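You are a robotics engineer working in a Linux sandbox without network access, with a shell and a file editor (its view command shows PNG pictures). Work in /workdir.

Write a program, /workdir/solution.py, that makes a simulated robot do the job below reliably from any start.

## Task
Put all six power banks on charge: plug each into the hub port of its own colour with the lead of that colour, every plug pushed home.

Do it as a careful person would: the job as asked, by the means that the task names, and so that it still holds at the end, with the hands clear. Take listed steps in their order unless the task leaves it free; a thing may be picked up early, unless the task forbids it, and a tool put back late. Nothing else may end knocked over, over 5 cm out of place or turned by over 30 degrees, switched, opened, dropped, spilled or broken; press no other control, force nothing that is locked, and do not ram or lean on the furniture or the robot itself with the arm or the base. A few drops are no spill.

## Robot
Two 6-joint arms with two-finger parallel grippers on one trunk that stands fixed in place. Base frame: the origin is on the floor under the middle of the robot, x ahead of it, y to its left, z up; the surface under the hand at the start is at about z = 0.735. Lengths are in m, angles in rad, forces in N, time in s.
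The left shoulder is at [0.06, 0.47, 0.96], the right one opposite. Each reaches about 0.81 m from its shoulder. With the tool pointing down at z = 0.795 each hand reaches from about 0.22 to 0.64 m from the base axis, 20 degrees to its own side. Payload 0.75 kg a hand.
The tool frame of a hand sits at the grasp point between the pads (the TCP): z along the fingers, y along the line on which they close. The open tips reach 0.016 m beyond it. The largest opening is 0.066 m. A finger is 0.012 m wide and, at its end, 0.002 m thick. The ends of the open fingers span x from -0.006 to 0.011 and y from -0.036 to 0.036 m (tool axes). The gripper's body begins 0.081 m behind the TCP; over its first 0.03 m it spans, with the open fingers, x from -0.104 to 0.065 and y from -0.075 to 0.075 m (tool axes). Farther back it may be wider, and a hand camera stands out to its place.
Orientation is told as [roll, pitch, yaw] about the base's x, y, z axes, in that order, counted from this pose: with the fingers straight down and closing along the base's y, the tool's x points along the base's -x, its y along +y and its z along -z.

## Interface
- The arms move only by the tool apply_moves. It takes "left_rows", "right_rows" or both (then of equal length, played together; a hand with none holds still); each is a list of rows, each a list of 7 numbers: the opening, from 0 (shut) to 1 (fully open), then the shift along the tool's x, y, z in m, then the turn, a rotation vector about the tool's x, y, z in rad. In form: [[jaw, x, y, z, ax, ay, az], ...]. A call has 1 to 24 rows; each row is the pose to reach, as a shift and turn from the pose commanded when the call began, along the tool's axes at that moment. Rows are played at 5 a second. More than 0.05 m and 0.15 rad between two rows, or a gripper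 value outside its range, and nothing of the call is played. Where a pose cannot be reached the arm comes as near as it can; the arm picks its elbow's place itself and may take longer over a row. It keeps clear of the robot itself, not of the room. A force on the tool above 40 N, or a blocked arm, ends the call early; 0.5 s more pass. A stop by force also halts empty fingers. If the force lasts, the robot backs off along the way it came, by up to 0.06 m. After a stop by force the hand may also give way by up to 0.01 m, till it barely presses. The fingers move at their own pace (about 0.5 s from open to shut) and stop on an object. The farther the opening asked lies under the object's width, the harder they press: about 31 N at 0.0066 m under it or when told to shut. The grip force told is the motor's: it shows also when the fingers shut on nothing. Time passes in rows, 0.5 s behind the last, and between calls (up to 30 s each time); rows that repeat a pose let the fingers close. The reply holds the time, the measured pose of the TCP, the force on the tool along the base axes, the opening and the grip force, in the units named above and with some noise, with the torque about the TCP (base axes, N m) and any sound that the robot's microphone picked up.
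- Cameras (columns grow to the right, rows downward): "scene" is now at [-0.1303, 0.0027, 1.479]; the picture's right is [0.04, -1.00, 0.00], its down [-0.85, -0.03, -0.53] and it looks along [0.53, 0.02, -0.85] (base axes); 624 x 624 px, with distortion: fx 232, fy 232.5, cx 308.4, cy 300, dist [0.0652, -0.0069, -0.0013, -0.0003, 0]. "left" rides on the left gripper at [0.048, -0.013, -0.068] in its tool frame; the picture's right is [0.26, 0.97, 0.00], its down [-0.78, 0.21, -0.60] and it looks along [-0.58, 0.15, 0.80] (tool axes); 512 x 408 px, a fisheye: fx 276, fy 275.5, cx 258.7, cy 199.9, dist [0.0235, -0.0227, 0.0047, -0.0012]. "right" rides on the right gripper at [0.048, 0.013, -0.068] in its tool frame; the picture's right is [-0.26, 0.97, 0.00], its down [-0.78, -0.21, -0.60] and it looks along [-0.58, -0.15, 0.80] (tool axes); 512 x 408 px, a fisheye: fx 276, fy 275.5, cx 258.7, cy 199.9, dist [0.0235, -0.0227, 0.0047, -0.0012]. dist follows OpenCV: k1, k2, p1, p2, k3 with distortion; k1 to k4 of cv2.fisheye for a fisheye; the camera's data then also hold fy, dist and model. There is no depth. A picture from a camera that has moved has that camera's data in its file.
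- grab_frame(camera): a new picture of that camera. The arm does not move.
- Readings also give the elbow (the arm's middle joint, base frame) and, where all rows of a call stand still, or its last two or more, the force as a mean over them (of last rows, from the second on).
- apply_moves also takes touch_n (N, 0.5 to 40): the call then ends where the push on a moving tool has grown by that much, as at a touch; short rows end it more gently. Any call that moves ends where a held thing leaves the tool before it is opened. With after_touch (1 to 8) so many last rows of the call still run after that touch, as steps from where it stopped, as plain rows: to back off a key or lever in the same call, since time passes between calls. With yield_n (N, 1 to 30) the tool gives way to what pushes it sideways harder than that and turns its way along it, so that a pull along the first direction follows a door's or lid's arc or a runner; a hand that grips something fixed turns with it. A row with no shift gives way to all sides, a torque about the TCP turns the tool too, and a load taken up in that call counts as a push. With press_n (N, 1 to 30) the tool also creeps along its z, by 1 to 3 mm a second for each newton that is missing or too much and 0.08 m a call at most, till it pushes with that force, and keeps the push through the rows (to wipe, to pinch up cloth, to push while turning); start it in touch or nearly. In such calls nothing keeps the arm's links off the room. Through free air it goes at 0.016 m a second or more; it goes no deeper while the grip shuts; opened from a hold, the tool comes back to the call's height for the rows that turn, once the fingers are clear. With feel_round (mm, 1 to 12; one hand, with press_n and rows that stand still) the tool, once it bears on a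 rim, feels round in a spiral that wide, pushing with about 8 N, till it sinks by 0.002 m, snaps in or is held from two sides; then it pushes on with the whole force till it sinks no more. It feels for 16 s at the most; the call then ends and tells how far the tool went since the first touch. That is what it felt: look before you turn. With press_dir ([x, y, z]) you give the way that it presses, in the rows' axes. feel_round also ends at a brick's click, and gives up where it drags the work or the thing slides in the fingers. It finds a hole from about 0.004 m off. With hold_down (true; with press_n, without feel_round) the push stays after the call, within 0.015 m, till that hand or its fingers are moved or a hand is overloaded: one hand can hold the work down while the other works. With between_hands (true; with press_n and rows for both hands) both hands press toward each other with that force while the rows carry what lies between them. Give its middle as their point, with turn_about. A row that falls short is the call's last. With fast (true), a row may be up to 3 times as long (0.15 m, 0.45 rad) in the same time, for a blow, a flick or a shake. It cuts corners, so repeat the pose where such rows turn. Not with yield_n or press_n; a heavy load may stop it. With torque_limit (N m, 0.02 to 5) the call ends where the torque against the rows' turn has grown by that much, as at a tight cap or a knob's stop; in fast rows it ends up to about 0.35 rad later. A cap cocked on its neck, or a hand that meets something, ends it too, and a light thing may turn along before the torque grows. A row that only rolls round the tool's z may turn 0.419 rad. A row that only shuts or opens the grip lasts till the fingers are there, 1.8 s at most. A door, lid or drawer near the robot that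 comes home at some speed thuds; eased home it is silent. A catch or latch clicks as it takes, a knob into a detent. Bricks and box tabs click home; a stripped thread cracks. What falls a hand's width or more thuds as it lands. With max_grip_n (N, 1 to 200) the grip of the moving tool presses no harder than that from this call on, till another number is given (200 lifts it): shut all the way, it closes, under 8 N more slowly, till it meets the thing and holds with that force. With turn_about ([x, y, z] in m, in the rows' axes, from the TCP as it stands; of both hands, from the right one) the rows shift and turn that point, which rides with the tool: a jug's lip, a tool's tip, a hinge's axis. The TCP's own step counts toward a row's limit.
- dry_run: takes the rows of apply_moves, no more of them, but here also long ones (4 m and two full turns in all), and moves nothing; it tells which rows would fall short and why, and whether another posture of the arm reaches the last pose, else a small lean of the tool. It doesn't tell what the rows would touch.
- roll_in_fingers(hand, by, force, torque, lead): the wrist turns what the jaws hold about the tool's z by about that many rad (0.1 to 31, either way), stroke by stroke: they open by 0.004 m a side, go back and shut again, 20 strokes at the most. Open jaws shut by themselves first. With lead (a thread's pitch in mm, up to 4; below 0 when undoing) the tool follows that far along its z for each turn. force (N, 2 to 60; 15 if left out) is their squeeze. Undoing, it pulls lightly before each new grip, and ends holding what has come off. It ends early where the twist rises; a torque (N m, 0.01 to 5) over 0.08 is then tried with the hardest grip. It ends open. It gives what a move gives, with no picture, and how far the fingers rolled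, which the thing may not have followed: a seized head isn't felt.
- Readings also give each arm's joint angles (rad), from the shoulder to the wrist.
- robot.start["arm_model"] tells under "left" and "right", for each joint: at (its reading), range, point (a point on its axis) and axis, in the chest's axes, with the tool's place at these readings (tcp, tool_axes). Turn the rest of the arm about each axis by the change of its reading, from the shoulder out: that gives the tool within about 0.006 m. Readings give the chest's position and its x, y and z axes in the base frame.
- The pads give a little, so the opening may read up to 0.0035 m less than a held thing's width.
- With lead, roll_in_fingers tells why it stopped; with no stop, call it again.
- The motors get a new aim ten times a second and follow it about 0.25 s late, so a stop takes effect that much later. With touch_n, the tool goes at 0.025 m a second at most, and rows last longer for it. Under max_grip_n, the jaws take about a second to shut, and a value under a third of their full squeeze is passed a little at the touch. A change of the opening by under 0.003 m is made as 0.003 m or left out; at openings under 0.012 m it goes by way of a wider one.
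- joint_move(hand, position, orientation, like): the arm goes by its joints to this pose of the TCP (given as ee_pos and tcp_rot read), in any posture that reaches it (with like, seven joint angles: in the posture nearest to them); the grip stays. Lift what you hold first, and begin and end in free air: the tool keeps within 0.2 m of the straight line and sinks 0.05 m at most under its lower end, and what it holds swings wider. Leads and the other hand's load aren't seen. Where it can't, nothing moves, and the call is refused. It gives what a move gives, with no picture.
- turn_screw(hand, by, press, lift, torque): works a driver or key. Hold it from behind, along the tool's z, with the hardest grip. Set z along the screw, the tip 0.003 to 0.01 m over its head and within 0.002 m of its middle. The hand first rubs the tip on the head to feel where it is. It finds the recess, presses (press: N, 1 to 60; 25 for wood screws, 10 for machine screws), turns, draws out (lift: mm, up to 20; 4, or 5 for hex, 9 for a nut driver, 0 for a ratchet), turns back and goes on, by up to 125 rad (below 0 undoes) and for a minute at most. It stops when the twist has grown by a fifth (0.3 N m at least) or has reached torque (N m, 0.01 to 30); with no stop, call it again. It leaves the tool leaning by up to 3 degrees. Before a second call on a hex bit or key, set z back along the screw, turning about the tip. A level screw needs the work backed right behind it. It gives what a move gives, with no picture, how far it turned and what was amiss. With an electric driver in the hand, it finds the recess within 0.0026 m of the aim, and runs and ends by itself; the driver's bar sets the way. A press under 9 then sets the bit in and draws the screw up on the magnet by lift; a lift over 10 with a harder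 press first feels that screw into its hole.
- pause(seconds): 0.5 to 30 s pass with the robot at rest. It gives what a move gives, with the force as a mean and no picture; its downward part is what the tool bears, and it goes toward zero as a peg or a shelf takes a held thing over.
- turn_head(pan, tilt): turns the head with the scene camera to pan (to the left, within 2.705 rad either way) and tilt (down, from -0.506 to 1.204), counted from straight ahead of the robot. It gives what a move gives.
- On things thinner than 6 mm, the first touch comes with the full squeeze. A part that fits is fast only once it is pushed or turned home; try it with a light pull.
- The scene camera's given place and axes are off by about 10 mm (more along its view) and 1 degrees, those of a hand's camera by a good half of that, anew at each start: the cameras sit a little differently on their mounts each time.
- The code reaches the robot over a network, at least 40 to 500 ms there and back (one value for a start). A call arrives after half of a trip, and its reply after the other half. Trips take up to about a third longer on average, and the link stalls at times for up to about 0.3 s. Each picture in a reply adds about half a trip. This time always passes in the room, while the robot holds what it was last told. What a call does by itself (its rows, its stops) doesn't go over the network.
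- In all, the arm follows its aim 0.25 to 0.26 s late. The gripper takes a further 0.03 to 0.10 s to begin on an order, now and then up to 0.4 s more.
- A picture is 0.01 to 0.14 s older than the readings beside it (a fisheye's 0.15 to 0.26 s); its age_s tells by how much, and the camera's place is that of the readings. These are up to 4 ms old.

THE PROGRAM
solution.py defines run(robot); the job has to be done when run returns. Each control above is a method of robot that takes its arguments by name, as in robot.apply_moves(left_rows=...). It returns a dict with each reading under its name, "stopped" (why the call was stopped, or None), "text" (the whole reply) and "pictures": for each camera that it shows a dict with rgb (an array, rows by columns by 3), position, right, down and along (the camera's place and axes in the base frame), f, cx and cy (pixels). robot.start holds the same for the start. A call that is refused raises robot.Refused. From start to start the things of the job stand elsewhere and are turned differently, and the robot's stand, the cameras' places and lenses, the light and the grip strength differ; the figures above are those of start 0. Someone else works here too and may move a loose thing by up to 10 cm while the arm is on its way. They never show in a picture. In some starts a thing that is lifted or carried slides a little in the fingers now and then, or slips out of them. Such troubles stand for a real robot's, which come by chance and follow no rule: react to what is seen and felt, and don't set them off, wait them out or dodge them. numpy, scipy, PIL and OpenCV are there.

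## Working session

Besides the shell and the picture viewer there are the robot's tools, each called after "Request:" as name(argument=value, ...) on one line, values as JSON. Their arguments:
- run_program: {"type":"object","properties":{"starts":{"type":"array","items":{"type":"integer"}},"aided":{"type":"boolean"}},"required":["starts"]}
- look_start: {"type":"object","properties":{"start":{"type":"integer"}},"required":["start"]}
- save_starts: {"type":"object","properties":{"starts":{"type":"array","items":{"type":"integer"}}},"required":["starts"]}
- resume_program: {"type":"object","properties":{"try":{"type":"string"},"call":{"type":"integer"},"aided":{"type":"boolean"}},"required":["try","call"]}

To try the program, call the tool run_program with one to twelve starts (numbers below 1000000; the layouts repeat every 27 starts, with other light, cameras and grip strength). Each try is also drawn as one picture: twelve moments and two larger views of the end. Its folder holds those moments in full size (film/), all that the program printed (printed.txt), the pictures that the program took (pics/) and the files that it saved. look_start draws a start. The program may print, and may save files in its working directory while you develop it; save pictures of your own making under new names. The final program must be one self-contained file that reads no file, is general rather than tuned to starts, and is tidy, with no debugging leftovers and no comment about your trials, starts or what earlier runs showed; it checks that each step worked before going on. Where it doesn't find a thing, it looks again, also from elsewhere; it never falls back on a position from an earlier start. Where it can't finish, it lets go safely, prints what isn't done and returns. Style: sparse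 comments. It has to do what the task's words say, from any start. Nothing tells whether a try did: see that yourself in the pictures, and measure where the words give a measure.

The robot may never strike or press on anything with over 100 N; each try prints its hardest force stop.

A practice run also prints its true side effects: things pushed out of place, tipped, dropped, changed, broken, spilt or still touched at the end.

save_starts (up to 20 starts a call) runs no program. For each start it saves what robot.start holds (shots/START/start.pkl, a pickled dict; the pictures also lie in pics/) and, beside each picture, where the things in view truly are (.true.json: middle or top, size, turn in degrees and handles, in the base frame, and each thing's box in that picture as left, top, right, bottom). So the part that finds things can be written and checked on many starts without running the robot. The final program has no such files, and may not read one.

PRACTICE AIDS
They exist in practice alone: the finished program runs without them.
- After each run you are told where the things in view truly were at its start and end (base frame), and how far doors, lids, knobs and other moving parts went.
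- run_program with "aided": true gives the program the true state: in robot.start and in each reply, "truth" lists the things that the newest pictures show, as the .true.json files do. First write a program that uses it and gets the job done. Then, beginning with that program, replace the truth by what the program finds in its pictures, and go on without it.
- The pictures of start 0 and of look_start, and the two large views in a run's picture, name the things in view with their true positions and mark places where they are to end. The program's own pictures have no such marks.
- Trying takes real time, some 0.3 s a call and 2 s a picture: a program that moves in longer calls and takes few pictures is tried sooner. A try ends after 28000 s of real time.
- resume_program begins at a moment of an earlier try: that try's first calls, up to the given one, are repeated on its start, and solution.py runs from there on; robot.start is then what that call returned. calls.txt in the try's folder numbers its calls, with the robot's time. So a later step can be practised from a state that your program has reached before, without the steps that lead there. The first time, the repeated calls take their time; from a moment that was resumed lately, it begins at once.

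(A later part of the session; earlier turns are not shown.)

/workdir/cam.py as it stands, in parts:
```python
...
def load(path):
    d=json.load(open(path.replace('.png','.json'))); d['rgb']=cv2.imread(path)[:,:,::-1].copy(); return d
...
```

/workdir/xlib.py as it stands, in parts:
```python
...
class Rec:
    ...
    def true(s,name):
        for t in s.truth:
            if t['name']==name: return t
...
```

```bash
cd /workdir; cat src/c_station.py src/c_tplug.py src/d_arm.py
```

```text
# ---------------------------------------------------------------- the station
# Its frame: on the table under the middle of the hub's front, x into the hub, y to the left.

PORT_Y = 0.154 - 0.056 * np.arange(6)
PORT_Z = 0.028
BANK_Y = PORT_Y - 0.028
BANK_X, BANK_Z, BANK_TOP = 0.0504, 0.074, 0.0864


def station_from_afar(pic):
    """The station's pose to about a centimetre, from the row of coloured banks and patches."""
    cell = 0.003
    xs, ys = np.arange(0.1, 1.0, cell), np.arange(-0.6, 0.6, cell)
    maps = pic.maps[:WHITE]
    layers = []
    for z, spots in ((BANK_TOP, [(x, y, k) for k in range(WHITE) for x in (0.055, 0.075, 0.1, 0.125, 0.14) for y in BANK_Y[k:k + 1]]),
                     (PORT_Z, [(0, PORT_Y[k] + d, k) for k in range(WHITE) for d in (-0.011, 0.011)])):
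        layers.append(([cv2.GaussianBlur(pic.from_above(m, xs, ys, TABLE + z)[0], (0, 0), 1.2) for m in maps], spots))
    pad, best = 75, (0, None)
    for yaw in np.arange(-40, 40.1, 1.5) * DEG:
        score = np.zeros((WHITE, len(xs) - 2 * pad, len(ys) - 2 * pad), np.float32)
        for images, spots in layers:
            for x, y, k in spots:
                i, j = np.rint(rot((0, 0, yaw))[:2, :2] @ (x, y) / cell).astype(int) + pad
                score[k] += images[k][i:i + score.shape[1], j:j + score.shape[2]] / 7
        total = np.sqrt(score).mean(0)
        i, j = np.unravel_index(total.argmax(), total.shape)
        if total[i, j] > best[0]:
            best = (total[i, j], flat(xs[i + pad], ys[j + pad], TABLE, yaw))
    return best


TINTS = np.array([[1, -0.55, -0.55], [0.4, 0.5, -1.1], [-0.7, 1.1, -0.4], [-0.6, -0.3, 1], [1, -1, 0.2], [0.2, 0.3, 0.5]])
SIZES = dict(pw=0.017, ph=0.0137, hw=0.0073, hh=0.0034, bw=0.0053, bh=0.0025)


def station_edges(s=SIZES):
    E = Edges()
    for k in range(6):
        for centre, half, counts, cut, sign, group, part in (
                ((0, PORT_Y[k], PORT_Z), (s["pw"], s["ph"]), (9, 7), 0.003, 1, 1, 0),
                ((-0.0003, PORT_Y[k], PORT_Z), (s["hw"], s["hh"]), (5, 2), 0.001, -1, 2 + k, 0),
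                ((BANK_X, BANK_Y[k], BANK_Z), (s["bw"], s["bh"]), (4, 2), 0.0008, -1, 8 + k, 1 + k)):
            for out, along, a, b, count in ((EZ, EY, half[1], half[0], counts[0]), (EY, EZ, half[0], half[1], counts[1])):
                for side in (1, -1):
                    mid = centre + side * a * out
                    E.add(mid - (b - cut) * along, mid + (b - cut) * along, count, side * out, sign * TINTS[k], group, part)
    return E.array()


def station_search(pic, S, pivot, sigma):
    """The station's pose in a hand camera's picture, roughly, from its colours."""
    spots, colour, sign = [], [], []
    for k in range(6):
        on = [(0, PORT_Y[k] + y, PORT_Z + z) for y, z in ((-0.012, 0.009), (0.012, 0.009), (-0.012, -0.009), (0.012, -0.009))]
        on += [(BANK_X, BANK_Y[k] + y, BANK_Z + 0.007) for y in (-0.007, 0.007)] + [(x, BANK_Y[k], BANK_TOP) for x in (0.06, 0.138)]
        off = [(0, PORT_Y[k] + y, PORT_Z + z) for y, z in ((-0.023, 0), (0.023, 0), (0, 0.02))]
        off += [(BANK_X - 0.003, BANK_Y[k], BANK_Z - 0.018)]
        spots, colour, sign = spots + on + off, colour + [k] * 12, sign + [1] * 8 + [-0.5] * 4
    spots, colour, sign = np.array(spots), np.array(colour), np.array(sign)
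    maps = {k: np.array([cv2.GaussianBlur(m, (0, 0), k) ** (0.5 if k > 3 else 1) for m in pic.maps]) for k in (9, 5, 2)}

    def score(T, k):
        uv = pic.project(put_all(inv(pic.cam) @ T, spots))
        u, v = np.clip(np.rint(uv[..., 0]).astype(int), 0, pic.w - 1), np.clip(np.rint(uv[..., 1]).astype(int), 0, pic.h - 1)
        value = np.where(pic.sees(uv), maps[k][colour, v, u], 0.3)
        return (value * (sign if k < 9 else sign > 0)).sum(1) / 48

    return search(score, S, pivot, sigma, (9, 9, 5, 5, 5, 2, 2, 2))


# ---------------------------------------------------------------- the plugs
# A plug's frame: in the middle of the face that the blade stands on, x along the blade, z out of a broad side.

WIDE, NARROW = 0, 1
BODY = np.array([(0.028, 0.016, 0.008), (0.024, 0.012, 0.008)])
BLADE = np.array([(0.0088, 0.0124, 0.0044), (0.0064, 0.0084, 0.0025)])
BOOT = [0.008, 0.0032, 0.00225]
ROUND = 0.0012


def box_outline(E, eye, lo, hi, radius, tint, group):
    lo, hi = np.array(lo) + radius, np.array(hi) - radius
    for k in range(3):
        i, j = (k + 1) % 3, (k + 2) % 3
        for a in (-1, 1):
            for b in (-1, 1):
                p = lo.copy()
                p[i], p[j] = (hi if a > 0 else lo)[i], (hi if b > 0 else lo)[j]
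                if (a * (eye - p)[i] > radius) != (b * (eye - p)[j] > radius):
                    along = np.eye(3)[k]
                    out = np.cross(along, eye - p)
                    out *= np.sign(a * out[i] + b * out[j]) / norm(out)
                    length = hi[k] - lo[k]
                    E.add(p + radius * out, p + radius * out + length * along, max(2, round(length / 0.0015)), out, tint, group)


def plug_edges(kind, colour, M):
    eye, E, tint = inv(M)[:3, 3], Edges(), TINTS[colour]
    body, blade = BODY[kind], BLADE[kind]
    box_outline(E, eye, body * (-1, -0.5, -0.5), body * (0, 0.5, 0.5), ROUND, tint, 1)
    box_outline(E, eye, blade * (0, -0.5, -0.5), blade * (1, 0.5, 0.5), 0.0003, (0, 0, 0), 2)
    for side in (1, -1):
        out = side * np.cross(EX, eye) / (norm(eye[1:]) + 1e-9)
        E.add(-(body[0] + 0.001) * EX + BOOT[1] * out, -(body[0] + BOOT[0]) * EX + BOOT[2] * out, 6, out, tint, 3)
    E = E.array()
    # Drop points that lie in front of another part of the plug, or behind it.
    ray = E[:, :3] - eye
    line = E[:, None, :3] + (ray / np.linalg.norm(ray, axis=1, keepdims=True))[:, None] * np.linspace(-0.03, 0.03, 61)[:, None]
    x, y, z = line[..., 0], abs(line[..., 1]), abs(line[..., 2])
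    pad = 0.0006
    in_body = ((x < pad) & (x > -body[0] - pad) & (y < body[1] / 2 + pad) & (z < body[2] / 2 + pad)).any(1)
    in_boot = ((x < -body[0]) & (x > -body[0] - 2 * BOOT[0]) & (np.hypot(y, z) < BOOT[1] + pad)).any(1)
    return E[np.where(E[:, 12] == 1, ~in_boot, ~in_body)]


def lying(x, y, yaw, kind):
    """A plug flat on the table, with the middle of its body at x, y."""
    return flat(x, y, TABLE + BODY[kind][2] / 2, yaw) @ pose(BODY[kind][0] / 2 * EX)


def plug_probes(kind, colour, M, gap):
    """Points that must show the plug's colour (+1) and points that must not (-1), with weights."""
    E = plug_edges(kind, colour, M)
    rim = E[E[:, 12] != 2]
    core = [(-t * BODY[kind][0], 0, 0) for t in (0.3, 0.5, 0.7)] + [(-BODY[kind][0] - t * BOOT[0], 0, 0) for t in (0.3, 0.6, 0.9, 1.2)]
    on, off = np.r_[rim[:, :3] - gap * rim[:, 6:9], np.repeat(core, 3, 0)], rim[:, :3] + gap * rim[:, 6:9]
    return np.r_[on, off], np.r_[np.full(len(on), 1 / len(on)), np.full(len(off), -1 / len(off))]


def colour_score(pic, image, P, weights):
    uv = pic.pixels(P)
    shade = cv2.remap(image, uv[..., 0].astype(np.float32), uv[..., 1].astype(np.float32), cv2.INTER_LINEAR)
    return np.where(pic.sees(uv), shade, 0.5 - 0.15 * np.sign(weights)) @ weights


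def thick_spots(pic, colour, centre, radius):
    """Places on the table where the colour lies thicker than a cord."""
    cell = 0.001
    xs, ys = (np.arange(c - radius, c + radius, cell) for c in centre[:2])
    top, seen = pic.from_above(pic.maps[colour], xs, ys, TABLE + 0.005)
    fill = cv2.blur(top * seen, (11, 11))
    fill = cv2.GaussianBlur(fill, (0, 0), 3)
    peaks = np.argwhere((fill > 0.5) & (fill == cv2.dilate(fill, np.ones((15, 15)))))
    spots = []
    for i, j in sorted(peaks, key=lambda p: -fill[p[0], p[1]]):
        spot = np.array([xs[i], ys[j]])
        if all(norm(spot - other) > 0.012 for other in spots):
            spots.append(spot)
    return spots


def plug_guesses(pic, colour, spot):
    """For each kind of plug, the score and the pose on the table that best explain the colour near a spot."""
    image, best = pic.maps[colour], []
    for kind in (WIDE, NARROW):
        def tried(x, y, yaw, span):
            X = lying(x, y, yaw, kind)
            P, weights = plug_probes(kind, colour, inv(pic.cam) @ X, 0.0013)
            grid = np.array([(a, b, 0) for a in np.linspace(-span, span, 7) for b in np.linspace(-span, span, 7)])
            scores = colour_score(pic, image, put(X, P) + grid[:, None], weights)
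            k = scores.argmax()
            return scores[k], x + grid[k, 0], y + grid[k, 1], yaw

        rough = sorted((tried(*spot, yaw, 0.0048) for yaw in np.arange(0, 360, 15) * DEG), reverse=True)
        score, x, y, yaw = max(tried(x, y, yaw + d * DEG, 0.0018) for _, x, y, yaw in rough[:3] for d in (-5, 0, 5))
        best.append((score, lying(x, y, yaw, kind)))
    return best


# ---------------------------------------------------------------- the arms

JOINTS = [0, 1, 3, 4, 5, 6]
FULL = 0.066


def between(A, B, t):
    return pose(A[:3, 3] + t * (B[:3, 3] - A[:3, 3]), A[:3, :3] @ rot(t * rotvec(A[:3, :3].T @ B[:3, :3])))


def steps(A, B, shift, turn):
    d = untwist(inv(A) @ B)
    n = int(max(1, np.ceil(norm(d[:3]) / shift), np.ceil(norm(d[3:]) / turn)))
    return [between(A, B, (k + 1) / n) for k in range(n)]


def gap(A, B):
    """The shift and the turn from one pose to another, along the base's axes."""
    return np.r_[B[:3, 3] - A[:3, 3], rotvec(B[:3, :3] @ A[:3, :3].T)]


def moved(T, by):
    return pose(T[:3, 3] + by, T[:3, :3])


class Arm:
    """One arm.  Poses given to it are true ones; `skew` and `shift` tell how its readings differ from them."""

    def __init__(self, robot, hand):
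        self.robot, self.hand, self.side = robot, hand, 1 if hand == "left" else -1
        start = robot.start
        model = start["arm_model"][hand]
        chest = pose(start["chest position"], np.array(start["chest axes"]).T)
        self.zero, self.range = np.array(model["at"])[JOINTS], np.array(model["range"])[JOINTS]
        self.points = put(chest, np.array(model["point"])[JOINTS])
        self.axes = np.array(model["axis"])[JOINTS] @ chest[:3, :3].T
        self.axes /= np.linalg.norm(self.axes, axis=1, keepdims=True)
        self.rest = chest @ pose(model["tcp"], Rotation.from_matrix(np.array(model["tool_axes"]).T).as_matrix())
        self.skew, self.shift, self.mount, self.jaw = np.eye(3), np.zeros(3), None, 1.0
        # By how much each joint trails its command when it last went down (row 0) or up (row 1).
        self.lags = np.array([[3, 26, 9, 0, 0, 0], [-4, 4, 0, 0, 0, 0]]) * 1e-3
        self.note(start)
        self.aim, self.lag = self.read, np.zeros(6)

    def reading(self, reply):
        return pose(reply[self.hand + "_ee_pos"], Rotation.from_euler("xyz", reply[self.hand + "_tcp_rot"]).as_matrix() @ DOWN)

    def note(self, reply):
        of = lambda name: reply[self.hand + "_" + name]
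        self.read, self.width, self.grip = self.reading(reply), of("width"), of("grasp_force")
        self.force = np.array(reply.get(self.hand + "_mean force", of("ft_force")))
        q = np.array(of("joint angles"))[JOINTS]
        T, J = self.forward(q)
        weight = np.repeat([100.0, 3.0], 3)
        self.q = q + np.linalg.solve(J.T @ (weight[:, None] * J) + np.eye(6), J.T @ (weight * gap(T, self.read)))

    @property
    def tool(self):
        return pose(self.read[:3, 3] + self.shift, self.skew @ self.read[:3, :3])

    def as_read(self, T):
        return pose(T[:3, 3] - self.shift, self.skew.T @ T[:3, :3])

    def forward(self, q):
        """The tool's pose at these joint angles, and its Jacobian."""
        T, axes, points = np.eye(4), [], []
        for angle, point, axis in zip(q - self.zero, self.points, self.axes):
            axes.append(T[:3, :3] @ axis)
            points.append(put(T, point))
            R = rot(axis * angle)
            T = T @ pose(point - R @ point, R)
        T = T @ self.rest
        return T, np.vstack([np.cross(axes, T[:3, 3] - np.array(points)).T, np.array(axes).T])

    def solve(self, goal, q):
        """Joint angles near q for a pose as read, and whether they reach it."""
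        for _ in range(25):
            T, J = self.forward(q)
            miss = gap(T, goal)
            if norm(miss) < 2e-5:
                break
            step = np.linalg.solve(J.T @ J + 1e-5 * np.eye(6), J.T @ miss)
            q = np.clip(q + step / max(1, norm(step) / 0.4), *self.range.T)
        return q, norm(miss) < 1e-3

    def rows(self, aims, jaw):
        return [[float(jaw), *map(float, untwist(inv(self.aim) @ T))] for T in aims]

    def play(self, aims, jaw=None, **how):
        """Plays commanded poses; tells whether all of them were gone through."""
        self.jaw = self.jaw if jaw is None else jaw
        aims = [T for A, B in zip([self.aim] + aims, aims) for T in steps(A, B, 0.048, 0.145)]
        for k in range(0, len(aims), 24):
            part = aims[k:k + 24]
            self.reply = self.robot.apply_moves(**{self.hand + "_rows": self.rows(part, self.jaw)}, **how)
            self.note(self.reply)
            through = not self.reply["stopped"] and "out of reach" not in self.reply["text"]
            self.aim = part[-1] if through and "press_n" not in how else self.forward(self.q - self.lags.mean(0))[0]
            self.lag = self.q - self.solve(self.aim, self.q)[0]
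            if not through:
                return False
        return True

    def move(self, *goals, jaw=None, step=0.03, rest=1, **how):
        """Goes through the poses in straight lines, each joint's command leading by what its friction takes."""
        path = [self.as_read(G) for G in goals]
        path = [T for A, B in zip([self.read] + path, path) for T in steps(A, B, step, 3.5 * step)]
        q, q0, lag, way, aims = self.q, self.q, self.lag, np.full(6, -1), []
        anchor = q
        for T in path:
            q = self.solve(T, q)[0]
            going = abs(q - anchor) > 6e-4
            way, anchor = np.where(going, q > anchor, way), np.where(going, q, anchor)
            lag = np.where(way < 0, lag, self.lags[way, range(6)])
            aims.append(self.forward(q - lag)[0])
        if not self.play(aims + aims[-1:] * rest, jaw, **how):
            return False
        for j in np.flatnonzero(way[:3] >= 0):
            change = 0.7 * np.clip(self.lag[j] - lag[j], -0.02, 0.02)
            self.lags[way[j], j] += change
            self.lags[1 - way[j], j] += change * ramp(norm(q - q0), 0.03, 0.3) * 0.5
        self.lags[0] = np.maximum(self.lags[0], self.lags[1])
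        return True

    def settle(self, goal, within=0.0005, tries=5, **how):
        for _ in range(tries):
            if not self.move(goal, **how):
                return False
            if norm(self.tool[:3, 3] - goal[:3, 3]) < within:
                break
        return True

    def swing(self, goal, like):
        """Goes by the joints through free air."""
        T = self.as_read(goal)
        angles = Rotation.from_matrix(T[:3, :3] @ DOWN).as_euler("xyz")
        self.note(self.robot.joint_move(hand=self.hand, position=T[:3, 3].tolist(), orientation=angles.tolist(), like=np.insert(like, 2, 0.0).tolist()))
        self.aim = T
        self.lag = self.q - self.solve(T, self.q)[0]

    def open_to(self, width, **how):
        self.play([self.aim] * 2, min(1.0, width / FULL), **how)

    def look(self):
        pic = Picture(self.robot.grab_frame(camera=self.hand)["pictures"][self.hand])
        if self.mount is not None:
            pic.cam = self.tool @ self.mount
            pic.hidden = finger_shadow(pic, self.mount, self.width, 2)
        return pic


def upright(p, yaw=0.0, tilt=0.0):
    """A tool pose with the fingers pointing down, leaning forward by `tilt`."""
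    return pose(p, rot((0, 0, yaw)) @ rot((0, -tilt, 0)) @ DOWN)
```

```bash
cd /workdir; cat xlib.py exp1.py build.py dev.py
```

```text
import pickle
np.set_printoptions(suppress=True,linewidth=200,precision=1)
class Rec:
    def __init__(s,r): s.r=r; s.start=r.start; s.Refused=r.Refused; s.n=0; s.truth=r.start.get('truth'); s.log=[]
    def __getattr__(s,name):
        f=getattr(s.r,name)
        def g(**kw):
            s.n+=1; rep=f(**kw)
            if name=='grab_frame': s.truth=rep.get('truth')
            return rep
        return g
    def true(s,name):
        for t in s.truth:
            if t['name']==name: return t
def tplug(R,name,kind):
    t=R.true(name)
    if t is None: return None
    X=pose(t['centre'],rot((0,0,(t['yaw']+90)*DEG))@rot((0,(t['tilt']-90)*DEG,0)))
    return X@pose(((BODY[kind][0]+BOOT[0]-BLADE[kind][0])/2,0,0))
def show(T): return '%s %s'%(T[:3,3]*1e3,rotvec(T)/DEG)
SHOTS=[]
def shot(R,a,tag):
    p=a.look(); SHOTS.append(dict(tag=tag,n=R.n,hand=a.hand,cam=p.cam,tool=a.tool,read=a.read,mount=a.mount,width=a.width,truth=R.truth)); return p
def calibrate(R,a):
    a.swing(upright((0.40,0.40*a.side,0.95)),a.q)
    shots=[]
    for w in (FULL,0.036):
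        a.open_to(w); shots.append((a.look(),a.width))
    f=fit_mount(shots,inv(a.read)@shots[0][0].told); a.mount=inv(f.pose); print('mount',a.hand,show(a.mount),f.share)
    a.open_to(FULL)
def station_fit(p,S,wide=True):
    piv=pose(p.cam[:3,3]); sig=np.r_[.025,.025,.015,.06,.06,.07]
    X=station_search(p,S,piv,sig)[0] if wide else None
    E=station_edges()
    return Fit([(p,p.cam,lambda M:E)],S,piv,sig,(8,5,3,2,1.5),start=X,groups=13,grow=.5,slack=[(1+k,EY,.001) for k in range(6)])
def rebias(a,S,seen):
    T=S@inv(seen)@a.tool; a.skew=T[:3,:3]@a.read[:3,:3].T; a.shift=T[:3,3]-a.read[:3,3]
    print('bias',a.shift*1e3,rotvec(a.skew)/DEG)
def plug_fit(p,X,kind,c,sig=(.004,.004,.006,.04,.04,.08)):
    return Fit([(p,p.cam,lambda M:plug_edges(kind,c,M))],X,X@pose((-.012,0,0)),np.array(sig),(6,4,3,2,1.5),groups=3,grow=.3)
def find(R,a,c,kind,near,tag):
    p=shot(R,a,tag); best=None
    for sp in thick_spots(p,c,near,.06):
        g=plug_guesses(p,c,sp)[kind]
        if best is None or g[0]>best[0]: best=g
    f=plug_fit(p,best[1],kind,c); print(tag,'score %.2f share %.2f'%(best[0],f.share),show(f.pose),'spread',f.spread[:6]*1e3)
    return f.pose
def grasp_pose(X,kind,tilt,up=0.,back=None):
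    back=BODY[kind][0]*0.7 if back is None else back
    G=flat(*X[:3,3],heading(X))@pose((-back,0,-.004+up))@upright((0,0,0),0,tilt)
    return G@pose((0,0,-TIP))
def pick(R,a,c,kind,near,tilt,yaw=0):
    a.move(upright((near[0]-.03,near[1],TABLE+.10),yaw,.1),jaw=.6)
    X=find(R,a,c,kind,near,'far')
    lift=.005*np.sin(tilt)
    a.settle(grasp_pose(X,kind,tilt,.03),.002,jaw=.5)
    X=find(R,a,c,kind,X[:3,3],'mid')
    a.settle(grasp_pose(X,kind,tilt,.012),.001)
    X=find(R,a,c,kind,X[:3,3],'near')
    a.settle(grasp_pose(X,kind,tilt,lift+.0003),.0006,4)
    print('down',show(inv(grasp_pose(X,kind,tilt,lift+.0003))@a.tool),a.force)
    p=shot(R,a,'open'); f=plug_fit(p,X,kind,c); H=inv(a.tool)@f.pose; print('open',f.share,show(H))
    a.open_to(0); print('width',a.width,a.grip)
    p=shot(R,a,'shut'); f=plug_fit(p,a.tool@H,kind,c); print('shut',f.share,show(inv(a.tool)@f.pose))
    return H
def txt(a): return [l for l in a.reply['text'].split('\n') if not l.startswith(('left_','right_','chest','head','time','left j','right j'))]
def watch_pose(b,target,yaw,dist=.22,tilt=.45):
    T=upright((0,0,0),yaw,tilt); C=T@b.mount
    d=T[:3,:3]@np.array([-0.5,0,0.866])
    return moved(T,target-dist*d-C[:3,3])
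CALLS=[]
_note=Arm.note
_play=Arm.play
def play(self,aims,jaw=None,**how):
    q0=self.q; ok=_play(self,aims,jaw,**how)
    r=self.reply; h=self.hand
    CALLS.append(dict(hand=h,ok=ok,q0=q0,q=self.q,qc=self.q-self.lag,F=self.force,T=np.array(r[h+'_torque']),J=self.forward(self.q)[1],read=self.read,aim=self.aim,how=how,t=r['time'],qr=np.array(r[h+'_joint angles'])[JOINTS],tag=TAG[0],n=len(aims)))
    return ok
TAG=['']
Arm.play=play
def sight(R,a,H,S,kind,c,tag):
    p=shot(R,a,tag); p.hidden=finger_shadow(p,a.mount,a.width,1)
    X=a.tool@H; g=Fit([(p,p.cam,lambda M:plug_edges(kind,c,M))],X,X@pose((-.015,0,0)),np.array([.002,.0003,.002,.005,.1,.005]),(7,5,3,2,1.5),groups=3,grow=.2)
    uv=p.pixels(put(g.pose,[(x,y*BODY[kind][1]/2,z*.004) for x in (-.04,BLADE[kind][0]) for y in (1,-1) for z in (1,-1)]))
    m=np.zeros((p.h,p.w),np.uint8); cv2.fillConvexPoly(m,cv2.convexHull(np.rint(uv).astype(np.int32)),1); p.hidden=p.hidden|(m>0)
    P=S@port(kind,c); E=station_edges(); f2=Fit([(p,p.cam,lambda M:E)],S,P,np.r_[[.005]*3,[.01]*3],(8,5,3,2,1.5),groups=13,grow=.3)
    rel=inv(f2.pose@port(kind,c))@g.pose@pose((BLADE[kind][0],0,0)); t=R.true(('wide ','narrow ')[kind]+COLOURS[c]+' plug')
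    print('%-6s%d p%.2f s%.2f tip'%(tag,R.n,g.share,f2.share),show(rel),'true',put(inv(S0[0]@port(kind,c)),put(pose(t['centre'],rot((0,0,(t['yaw']+90)*DEG))@rot((0,(90-t['tilt'])*DEG,0))),((BODY[kind][0]+BOOT[0]+BLADE[kind][0])/2,0,0)))*1e3,t['tilt'],'F',a.force)
    return inv(a.tool)@g.pose,f2.pose
def port(kind,c): return pose((0,PORT_Y[c],PORT_Z)) if kind==WIDE else pose((BANK_X,BANK_Y[c],BANK_Z))
def stroke(a,aim,ax,back=.02):
    B=moved(aim,-back*ax); a.play(steps(a.aim,B,.01,.05)+[B]+steps(B,aim,.004,1)+[aim])
def align(R,a,H,S,kind,c,off,n=4):
    aim=a.aim
    for k in range(n):
        H,S=sight(R,a,H,S,kind,c,'al%d'%k); P=S@port(kind,c); tip=pose((BLADE[kind][0],0,0))
        G=P@pose(off)@inv(H@tip); e=gap(a.tool@H@tip,P@pose(off))
        if k and norm(e[:3]-P[:3,0]*(e[:3]@P[:3,0]))<.0005 and abs(e[:3]@P[:3,0])<.001: break
        e=gap(a.tool,G); aim=pose(a.aim[:3,3]+e[:3]-(P[:3,0]*.003 if k==0 else 0),rot(e[3:])@a.aim[:3,:3]); stroke(a,aim,P[:3,0])
    return H,S

S0=[flat(0.4256,0.0777,TABLE,-7*DEG)]
KQ=np.array([250,330,300,60,150,20.])
def push(R,a,H,kind,ax,forces,look=None,lead=.001,gain=.7):
    tip=H@pose((BLADE[kind][0],0,0)); G0=a.read; q0=a.q; lag0=a.lag.copy(); J=a.forward(a.q)[1]
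    arm=(a.read@tip)[:3,3]-a.read[:3,3]; tau=J.T@np.r_[ax,np.cross(arm,ax)]
    pad=lambda T:put(T,(0,0,.013)); fix=np.zeros(3); TAG[0]='p'
    for F in forces:
        d=pad(a.read)-pad(G0); s=d@ax; fix-=gain*(d-s*ax)
        q=a.solve(moved(G0,ax*(s+lead)+fix),a.q)[0]
        aim=a.forward(q-lag0+tau*F/KQ)[0]
        a.play(steps(a.aim,aim,.002,1)+[aim]*2); d=pad(a.read)-pad(G0)
        print('F',F,'depth %.1f'%(d@ax*1e3),'side %.1f up %.1f'%(d@np.cross(EZ,ax)*1e3,d[2]*1e3),'rot',gap(G0,a.read)[3:]/DEG,'fix',fix*1e3,'F',a.force,txt(a))
        if look: look()
    TAG[0]=''
def run(robot):
    R=Rec(robot); a=Arm(R,'left'); b=Arm(R,'right')
    try:
        b.swing(upright((0.40,-0.40,0.95)),b.q); calibrate(R,a)
        S=flat(0.4256,0.0777,TABLE,-7*DEG)
        a.move(upright(put(S,(-.07,.12,.06)),-7*DEG,.5)); p=shot(R,a,'st'); f=station_fit(p,S); print(f.share); rebias(a,S,f.pose)
        a.move(upright(put(S,(-.07,.2,.15)),-7*DEG,.3))
        H=pick(R,a,0,WIDE,(.535,.378),.45)
        P=S@port(WIDE,0); ax=P[:3,0]
        a.move(moved(a.tool,(0,0,.02)),moved(a.tool,(-.17,0,.03)))
        G=P@pose((-.025,0,0))@inv(H)
        a.move(moved(G,(-.02,0,.0)),G)
        H,S=align(R,a,H,S,WIDE,0,(-.0005,0,0),5)
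        push(R,a,H,WIDE,ax,(2,4,6,8,10,12,14,16,18,20),lambda:sight(R,a,H,S,WIDE,0,'pr'))
        a.move(moved(a.tool,-.003*ax),step=.001); sight(R,a,H,S,WIDE,0,'pull')
    finally:
        pickle.dump(SHOTS,open('shots.pkl','wb')); pickle.dump(CALLS,open('calls.pkl','wb'))
import glob,sys
src=''.join(open(f).read() for f in sorted(glob.glob('/workdir/src/*.py')))
for f in sys.argv[1:]: src+='\n'+open(f).read()
open('/workdir/solution.py','w').write(src)
import glob,pickle,json,sys,os
src=''.join(open(f).read() for f in sorted(glob.glob('/workdir/src/*.py')))
open('/workdir/tmp/all.py','w').write(src)
exec(compile(src,'/workdir/tmp/all.py','exec'))
def loadpic(path):
    d=json.load(open(path.replace('.png','.json'))); d['rgb']=cv2.imread(path)[:,:,::-1].copy(); return Picture(d)
from mont import mont
np.set_printoptions(suppress=True,linewidth=200,precision=3)
```

View /workdir/start0/pics/000_scene.png

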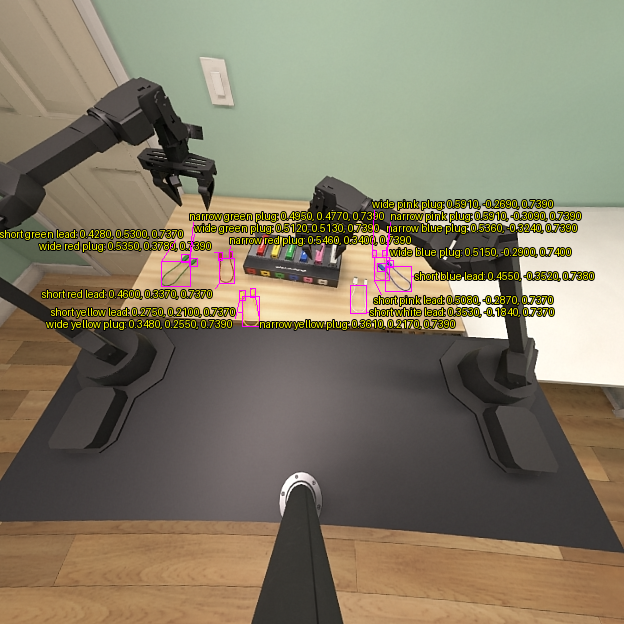

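```bash
cd /workdir; ls runs; ls runs/017_start0 runs/017_start0/film; cat runs/017_start0/printed.txt | cut -c1-220; ls shots/0 shots/0/pics; python3 -c "
import json
d=json.load(open('shots/0/pics/000_scene.true.json'))
print(json.dumps(d)[:3500])"
```

```text
002_start1
004_start0
005_start0
006_start0
007_start0
008_start0
009_start0
009_start15
009_start2
009_start22
009_start3
009_start8
010_start0
011_start0
012_start0
012_start5
013_start0
014_start0
015_start0
016_start0
017_start0
runs/017_start0:
calls.pkl
calls.txt
film
film.png
pics
printed.txt
shots.pkl
solution.py

runs/017_start0/film:
00_0s.png
01_6s.png
02_12s.png
03_17s.png
04_22s.png
05_29s.png
06_35s.png
07_40s.png
08_46s.png
09_53s.png
10_59s.png
11_61s.png
mount left [ 46.8  -8.5 -68.9] [-31.7 -23.9  72.5] 0.9811320754716981
1.0
bias [ 0.2 -3.8 -0.9] [ 4.3 -1.7 -5.7]
far score 1.00 share 1.00 [556.9 382.1 737.5] [-0.5 -0.6 16. ] spread [ 1.3  0.2  2.3 28.2 28.6  6. ]
mid score 1.00 share 0.97 [551.  382.4 738.9] [ 0.  -0.5 16.4] spread [ 1.   0.2  1.  20.  16.   4.7]
near score 0.99 share 0.94 [551.  382.3 739.4] [ 0.5 -0.5 16.2] spread [ 1.1  0.2  0.8 20.2 13.   5.4]
down [ 0.2  0.  -0.4] [-0.1  0.1 -0.2] [-1.1 -1.2  7.3]
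open 0.9714285714285714 [-17.7   0.7  23.4] [  -0.1 -155.    -0. ]
width 0.0148 30.6
shut 0.8823529411764706 [-16.7  -0.1  19.9] [  -1.1 -155.7   -0.4]
al0   27 p0.79 s1.00 tip [-21.8   1.5  -1.9] [ 0.  -1.6 -0.3] true [-21.6   2.1  -1.2] 92 F [-5.5  4.5  3.2]
al1   29 p0.86 s1.00 tip [-4.3 -0.6 -0.2] [ 0.2 -0.5  0.1] true [-3.2  0.3  0.4] 91 F [-6.8  4.7  2.2]
al2   31 p0.78 s1.00 tip [-0.5  0.6 -0.8] [0.2 0.4 0.2] true [0.6 1.8 0. ] 90 F [-6.8  5.   4.7]
al3   33 p0.86 s1.00 tip [-2.8 -0.5  0.9] [-0.3  0.6  0.2] true [-1.1 -0.4  1.4] 91 F [-6.3  4.8  2.2]
al4   35 p0.84 s1.00 tip [-0.7 -0.9 -0.3] [ 0.   0.4 -0.3] true [ 1.9 -0.1 -0.6] 91 F [-8.9  6.   5.8]
F 2 depth 1.1 side -0.6 up 0.1 rot [0.1 0.3 0. ] fix [0. 0. 0.] F [-11.2   6.5   5.5] []
pr    38 p0.66 s1.00 tip [ 0.  -0.  -0.4] [0.3 1.3 0.2] true [ 2.9  0.1 -0.6] 91 F [-11.2   6.5   5.5]
F 4 depth 1.8 side -0.3 up -0.1 rot [0.2 0.2 0.1] fix [ 0.1  0.4 -0. ] F [-12.7   6.5   7.2] []
pr    40 p0.65 s1.00 tip [ 1.3 -0.1 -1. ] [0.3 1.6 0.1] true [ 3.7  1.2 -0.2] 92 F [-12.7   6.5   7.2]
F 6 depth 2.0 side -0.2 up 0.1 rot [ 0.3  0.3 -0.2] fix [0.1 0.7 0. ] F [-15.1   8.1   5.6] []
pr    42 p0.65 s1.00 tip [ 1.2 -0.  -1. ] [ 0.4  1.8 -0.1] true [ 3.7  1.2 -0.6] 91 F [-15.1   8.1   5.6]
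F 8 depth 3.5 side -0.3 up -0.2 rot [-0.   0.1  0.4] fix [ 0.1  0.8 -0. ] F [-11.9   5.3   4.9] []
pr    44 p0.81 s1.00 tip [ 2.8 -0.1  0.2] [ 0.1 -0.7  0.3] true [ 4.8  0.3 -0.2] 92 F [-11.9   5.3   4.9]
F 10 depth 3.7 side -0.2 up -0.1 rot [0.1 0.1 0. ] fix [0.1 1.1 0.1] F [-13.    5.1   5.5] []
pr    46 p0.81 s1.00 tip [ 2.9 -0.   0.3] [ 0.2 -0.6 -0. ] true [ 4.8  0.3 -0.2] 92 F [-13.    5.1   5.5]
F 12 depth 3.9 side -0.2 up -0.0 rot [ 0.1  0.2 -0.1] fix [0.2 1.2 0.2] F [-18.9   9.7   4.5] []
pr    48 p0.62 s1.00 tip [ 3.1 -0.   0.4] [ 0.3 -0.8 -0.1] true [ 5.9  0.4 -0.6] 91 F [-18.9   9.7   4.5]
F 14 depth 4.2 side -0.2 up -0.0 rot [ 0.2  0.2 -0.1] fix [0.2 1.4 0.2] F [-17.5   8.7   4.4] []
pr    50 p0.62 s1.00 tip [3.6 0.1 0.7] [ 0.4 -1.7 -0.2] true [ 5.8  0.4 -0.2] 92 F [-17.5   8.7   4.4]
F 16 depth 4.6 side -0.2 up 0.1 rot [ 0.1  0.3 -0.2] fix [0.2 1.5 0.2] F [-20.3  10.    4.8] []
pr    52 p0.74 s1.00 tip [4.1 0.1 0.7] [ 0.3 -2.3 -0.2] true [ 5.9  0.4 -0.6] 91 F [-20.3  10.    4.8]
F 18 depth 7.1 side 0.0 up 0.3 rot [ 0.1  0.1 -0.5] fix [0.2 1.6 0.2] F [-16.1   7.7  -0.8] []
pr    54 p0.59 s1.00 tip [6.2 0.  0.5] [ 0.2 -1.  -0.6] true [ 8.8  0.4 -0.2] 92 F [-16.1   7.7  -0.8]
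F 20 depth 9.0 side 0.1 up 0.0 rot [ 0.  -0.1 -0.4] fix [ 0.2  1.6 -0. ] F [-20.3  10.3   0.7] ['heard: snap']
pr    56 p0.59 s1.00 tip [ 8.3 -0.1  0.4] [ 0.2 -1.1 -0.4] true [10.8  0.7 -0.2] 92 F [-20.3  10.3   0.7]
pull  58 p0.62 s1.00 tip [ 8.2 -0.   0.5] [-0.1 -1.3 -0.5] true [10.8  0.7 -0.2] 92 F [ 9.1 -6.1 -5.5]
shots/0:
pics
start.pkl

shots/0/pics:
000_left.json
000_left.png
000_left.true.json
000_right.json
000_right.png
000_right.true.json
000_scene.json
000_scene.png
000_scene.true.json
{"time_s": 0.0, "things": [{"name": "short red lead", "centre": [0.46, 0.337, 0.737], "corners": [[0.408, 0.341, 0.737], [0.417, 0.309, 0.737], [0.528, 0.335, 0.739], [0.514, 0.373, 0.739]], "top_z": 0.739, "box": [219, 258, 234, 283]}, {"name": "wide red plug", "centre": [0.535, 0.378, 0.739], "size": [0.016, 0.008, 0.045], "yaw": -75.0, "tilt": 90, "foot_top_z": [0.735, 0.743], "box": [218, 252, 222, 260]}, {"name": "narrow red plug", "centre": [0.546, 0.34, 0.739], "size": [0.012, 0.008, 0.038], "yaw": -75.0, "tilt": 90, "foot_top_z": [0.735, 0.743], "box": [229, 251, 232, 258]}, {"name": "short yellow lead", "centre": [0.275, 0.21, 0.737], "corners": [[0.225, 0.21, 0.737], [0.235, 0.179, 0.737], [0.344, 0.212, 0.739], [0.327, 0.248, 0.739]], "top_z": 0.739, "box": [242, 296, 259, 326]}, {"name": "wide yellow plug", "centre": [0.348, 0.255, 0.739], "size": [0.016, 0.008, 0.045], "yaw": -71.0, "tilt": 90, "foot_top_z": [0.735, 0.743], "box": [239, 290, 245, 300]}, {"name": "narrow yellow plug", "centre": [0.361, 0.217, 0.739], "size": [0.012, 0.008, 0.038], "yaw": -71.0, "tilt": 90, "foot_top_z": [0.735, 0.743], "box": [250, 288, 255, 297]}, {"name": "short green lead", "centre": [0.428, 0.53, 0.737], "corners": [[0.377, 0.532, 0.737], [0.479, 0.485, 0.739], [0.492, 0.523, 0.739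], [0.393, 0.564, 0.737]], "top_z": 0.739, "box": [161, 261, 190, 286]}, {"name": "wide green plug", "centre": [0.512, 0.513, 0.739], "size": [0.016, 0.008, 0.045], "yaw": -115.0, "tilt": 90, "foot_top_z": [0.735, 0.743], "box": [181, 254, 190, 262]}, {"name": "narrow green plug", "centre": [0.495, 0.477, 0.739], "size": [0.012, 0.008, 0.038], "yaw": -115.0, "tilt": 90, "foot_top_z": [0.735, 0.743], "box": [189, 258, 197, 266]}, {"name": "short blue lead", "centre": [0.455, -0.352, 0.738], "corners": [[0.407, -0.362, 0.737], [0.43, -0.392, 0.737], [0.52, -0.334, 0.739], [0.497, -0.302, 0.741]], "top_z": 0.741, "box": [385, 266, 411, 291]}, {"name": "wide blue plug", "centre": [0.515, -0.29, 0.74], "size": [0.016, 0.008, 0.045], "yaw": -57.0, "tilt": 87, "foot_top_z": [0.735, 0.745], "box": [377, 263, 386, 271]}, {"name": "narrow blue plug", "centre": [0.536, -0.324, 0.739], "size": [0.012, 0.008, 0.038], "yaw": -59.0, "tilt": 90, "foot_top_z": [0.735, 0.743], "box": [386, 260, 393, 267]}, {"name": "short pink lead", "centre": [0.508, -0.287, 0.737], "corners": [[0.462, -0.269, 0.737], [0.465, -0.308, 0.737], [0.573, -0.308, 0.739], [0.57, -0.268, 0.739]], "top_z": 0.739, "box": [374, 257, 389, 280]}, {"name": "wide pink plug", "centre": [0.591, -0.269, 0.739], "size": [0.016, 0.008, 0.045], "yaw": -92.0, "tilt": 90, "foot_top_z": [0.735, 0.743], "box": [372, 250, 376, 257]}, {"name": "narrow pink plug", "centre": [0.591, -0.309, 0.739], "size": [0.012, 0.008, 0.038], "yaw": -91.0, "tilt": 90, "foot_top_z": [0.735, 0.743], "box": [382, 250, 386, 257]}, {"name": "short white lead", "centre": [0.353, -0.184, 0.737], "corners": [[0.304, -0.197, 0.737], [0.414, -0.214, 0.739], [0.417, -0.174, 0.739], [0.307, -0.164, 0.737]], "top_z": 0.739, "box": [350, 285, 366, 313]}]}
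```

View /workdir/runs/017_start0/film.png

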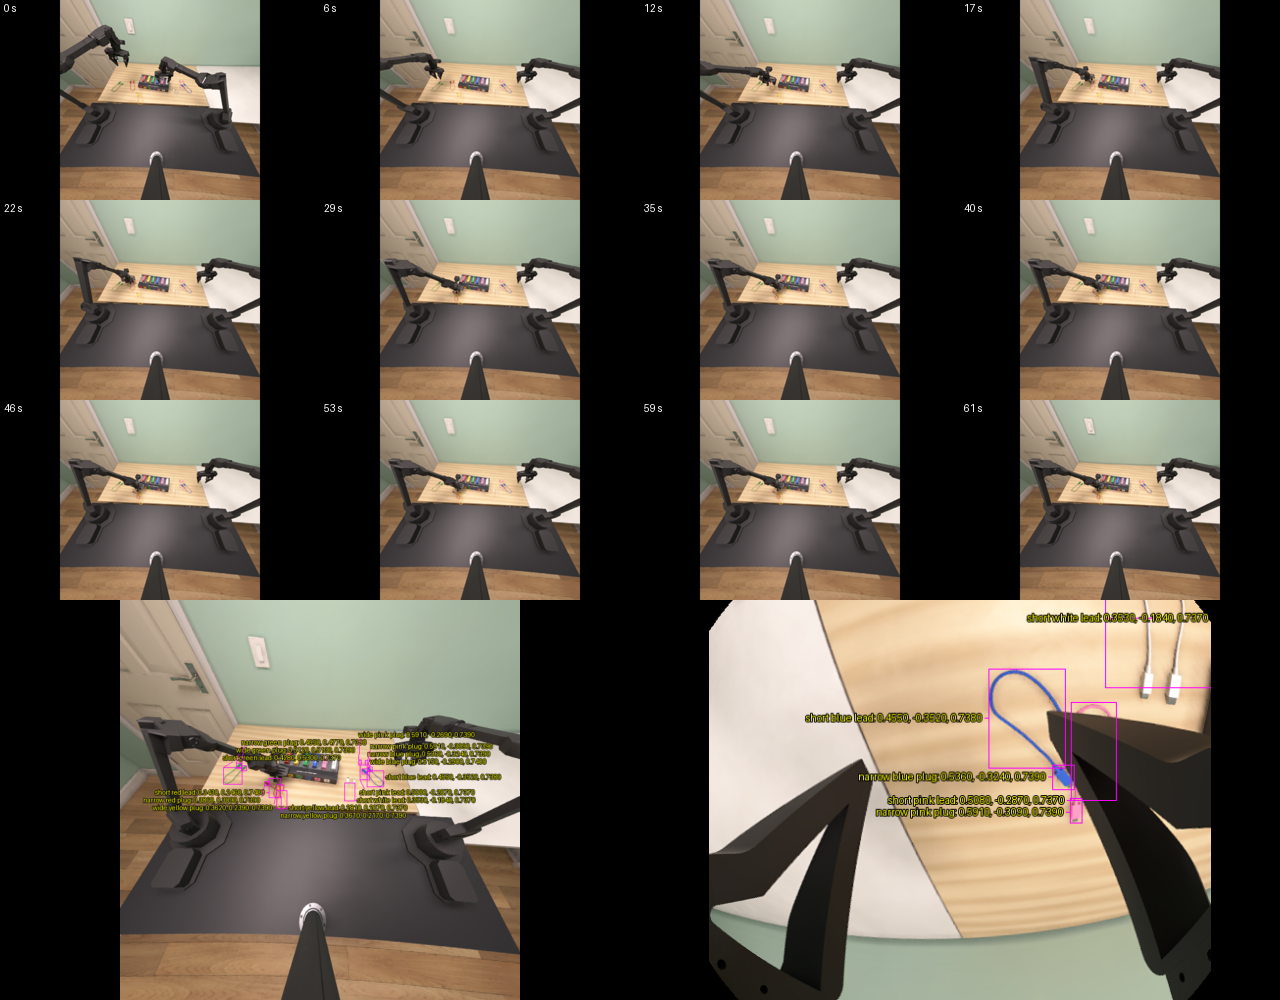

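```bash
cd /workdir; ls runs/017_start0/pics | head -80; cat runs/017_start0/calls.txt | tail -30 | cut -c1-200; cat mont.py; cat kin.py | head -60
```

```text
000_left.json
000_left.png
000_right.json
000_right.png
000_scene.json
000_scene.png
004_left.json
004_left.png
007_left.json
007_left.png
010_left.json
010_left.png
014_left.json
014_left.png
018_left.json
018_left.png
022_left.json
022_left.png
026_left.json
026_left.png
028_left.json
028_left.png
032_left.json
032_left.png
034_left.json
034_left.png
037_left.json
037_left.png
039_left.json
039_left.png
042_left.json
042_left.png
045_left.json
045_left.png
048_left.json
048_left.png
050_left.json
050_left.png
052_left.json
052_left.png
054_left.json
054_left.png
057_left.json
057_left.png
059_left.json
059_left.png
061_left.json
061_left.png
063_left.json
063_left.png
066_left.json
066_left.png
068_left.json
068_left.png
29 32.0 s grab_frame
30 34.7 s apply_moves
31 34.8 s grab_frame
32 37.7 s apply_moves
33 37.8 s grab_frame
34 40.5 s apply_moves
35 40.6 s grab_frame
36 43.3 s apply_moves
37 44.7 s apply_moves
38 44.8 s grab_frame
39 46.3 s apply_moves
40 46.4 s grab_frame
41 47.9 s apply_moves
42 47.9 s grab_frame
43 49.4 s apply_moves
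44 49.5 s grab_frame
45 51.0 s apply_moves
46 51.1 s grab_frame
47 52.6 s apply_moves
48 52.7 s grab_frame
49 54.2 s apply_moves
50 54.3 s grab_frame
51 55.7 s apply_moves
52 55.8 s grab_frame
53 57.3 s apply_moves
54 57.4 s grab_frame
55 59.1 s apply_moves
56 59.2 s grab_frame
57 60.7 s apply_moves
58 60.8 s grab_frame
import sys,cv2,numpy as np,os
def mont(files,out,cols=3,scale=1.0,flip=True,crop=None):
    ims=[]
    for f in files:
        im=cv2.imread(f) if isinstance(f,str) else f[:,:,::-1]
        if flip and im.shape[0]==408: im=im[::-1,::-1]
        if crop: im=im[crop[1]:crop[3],crop[0]:crop[2]]
        im=cv2.resize(np.ascontiguousarray(im),None,fx=scale,fy=scale,interpolation=cv2.INTER_CUBIC if scale>1 else cv2.INTER_AREA)
        if isinstance(f,str): cv2.putText(im,os.path.basename(f)[:-4],(3,14),0,0.5,(255,255,0),1)
        ims.append(im)
    h=max(i.shape[0] for i in ims); w=max(i.shape[1] for i in ims)
    rows=(len(ims)+cols-1)//cols
    G=np.zeros((rows*h,cols*w,3),np.uint8)
    for k,i in enumerate(ims): G[k//cols*h:k//cols*h+i.shape[0],k%cols*w:k%cols*w+i.shape[1]]=i
    cv2.imwrite(out,G)
if __name__=='__main__':
    mont(sys.argv[4:],sys.argv[1],int(sys.argv[2]),float(sys.argv[3]))
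from dev import *
J=[0,1,3,4,5,6]
class Kin:
    def __init__(s,m,chest=(0,0,.96)):
        s.at=np.array(m['at'])[J]; s.pt=np.array(m['point'])[J]+chest; s.ax=np.array(m['axis'])[J]; s.ax/=np.linalg.norm(s.ax,axis=1)[:,None]
        u,_,v=np.linalg.svd(np.array(m['tool_axes']).T); s.T0=pose(np.array(m['tcp'])+chest,u@v)
    def fk(s,q):
        T=np.eye(4); A=[];P=[]
        for d,p,a in zip(q-s.at,s.pt,s.ax):
            A.append(T[:3,:3]@a);P.append(put(T,p)); R=rot(a*d); T=T@pose(p-R@p,R)
        T=T@s.T0; A=np.array(A);P=np.array(P)
        return T,np.vstack([np.cross(A,T[:3,3]-P).T,A.T])
    def ik(s,G,q):
        q=q.copy()
        for _ in range(20):
            T,Jm=s.fk(q); e=np.r_[G[:3,3]-T[:3,3],rotvec(G[:3,:3]@T[:3,:3].T)]
            q+=np.linalg.solve(Jm,e)
        return q
def read(r,h): return pose(r[h+'_ee_pos'],Rotation.from_euler('xyz',r[h+'_tcp_rot']).as_matrix()@DOWN)
```

```bash
cd /workdir; python3 mont.py tmp/m.png 3 1 runs/017_start0/pics/{010,014,022,028,032,068}_left.png
```

```text
(no output)
```

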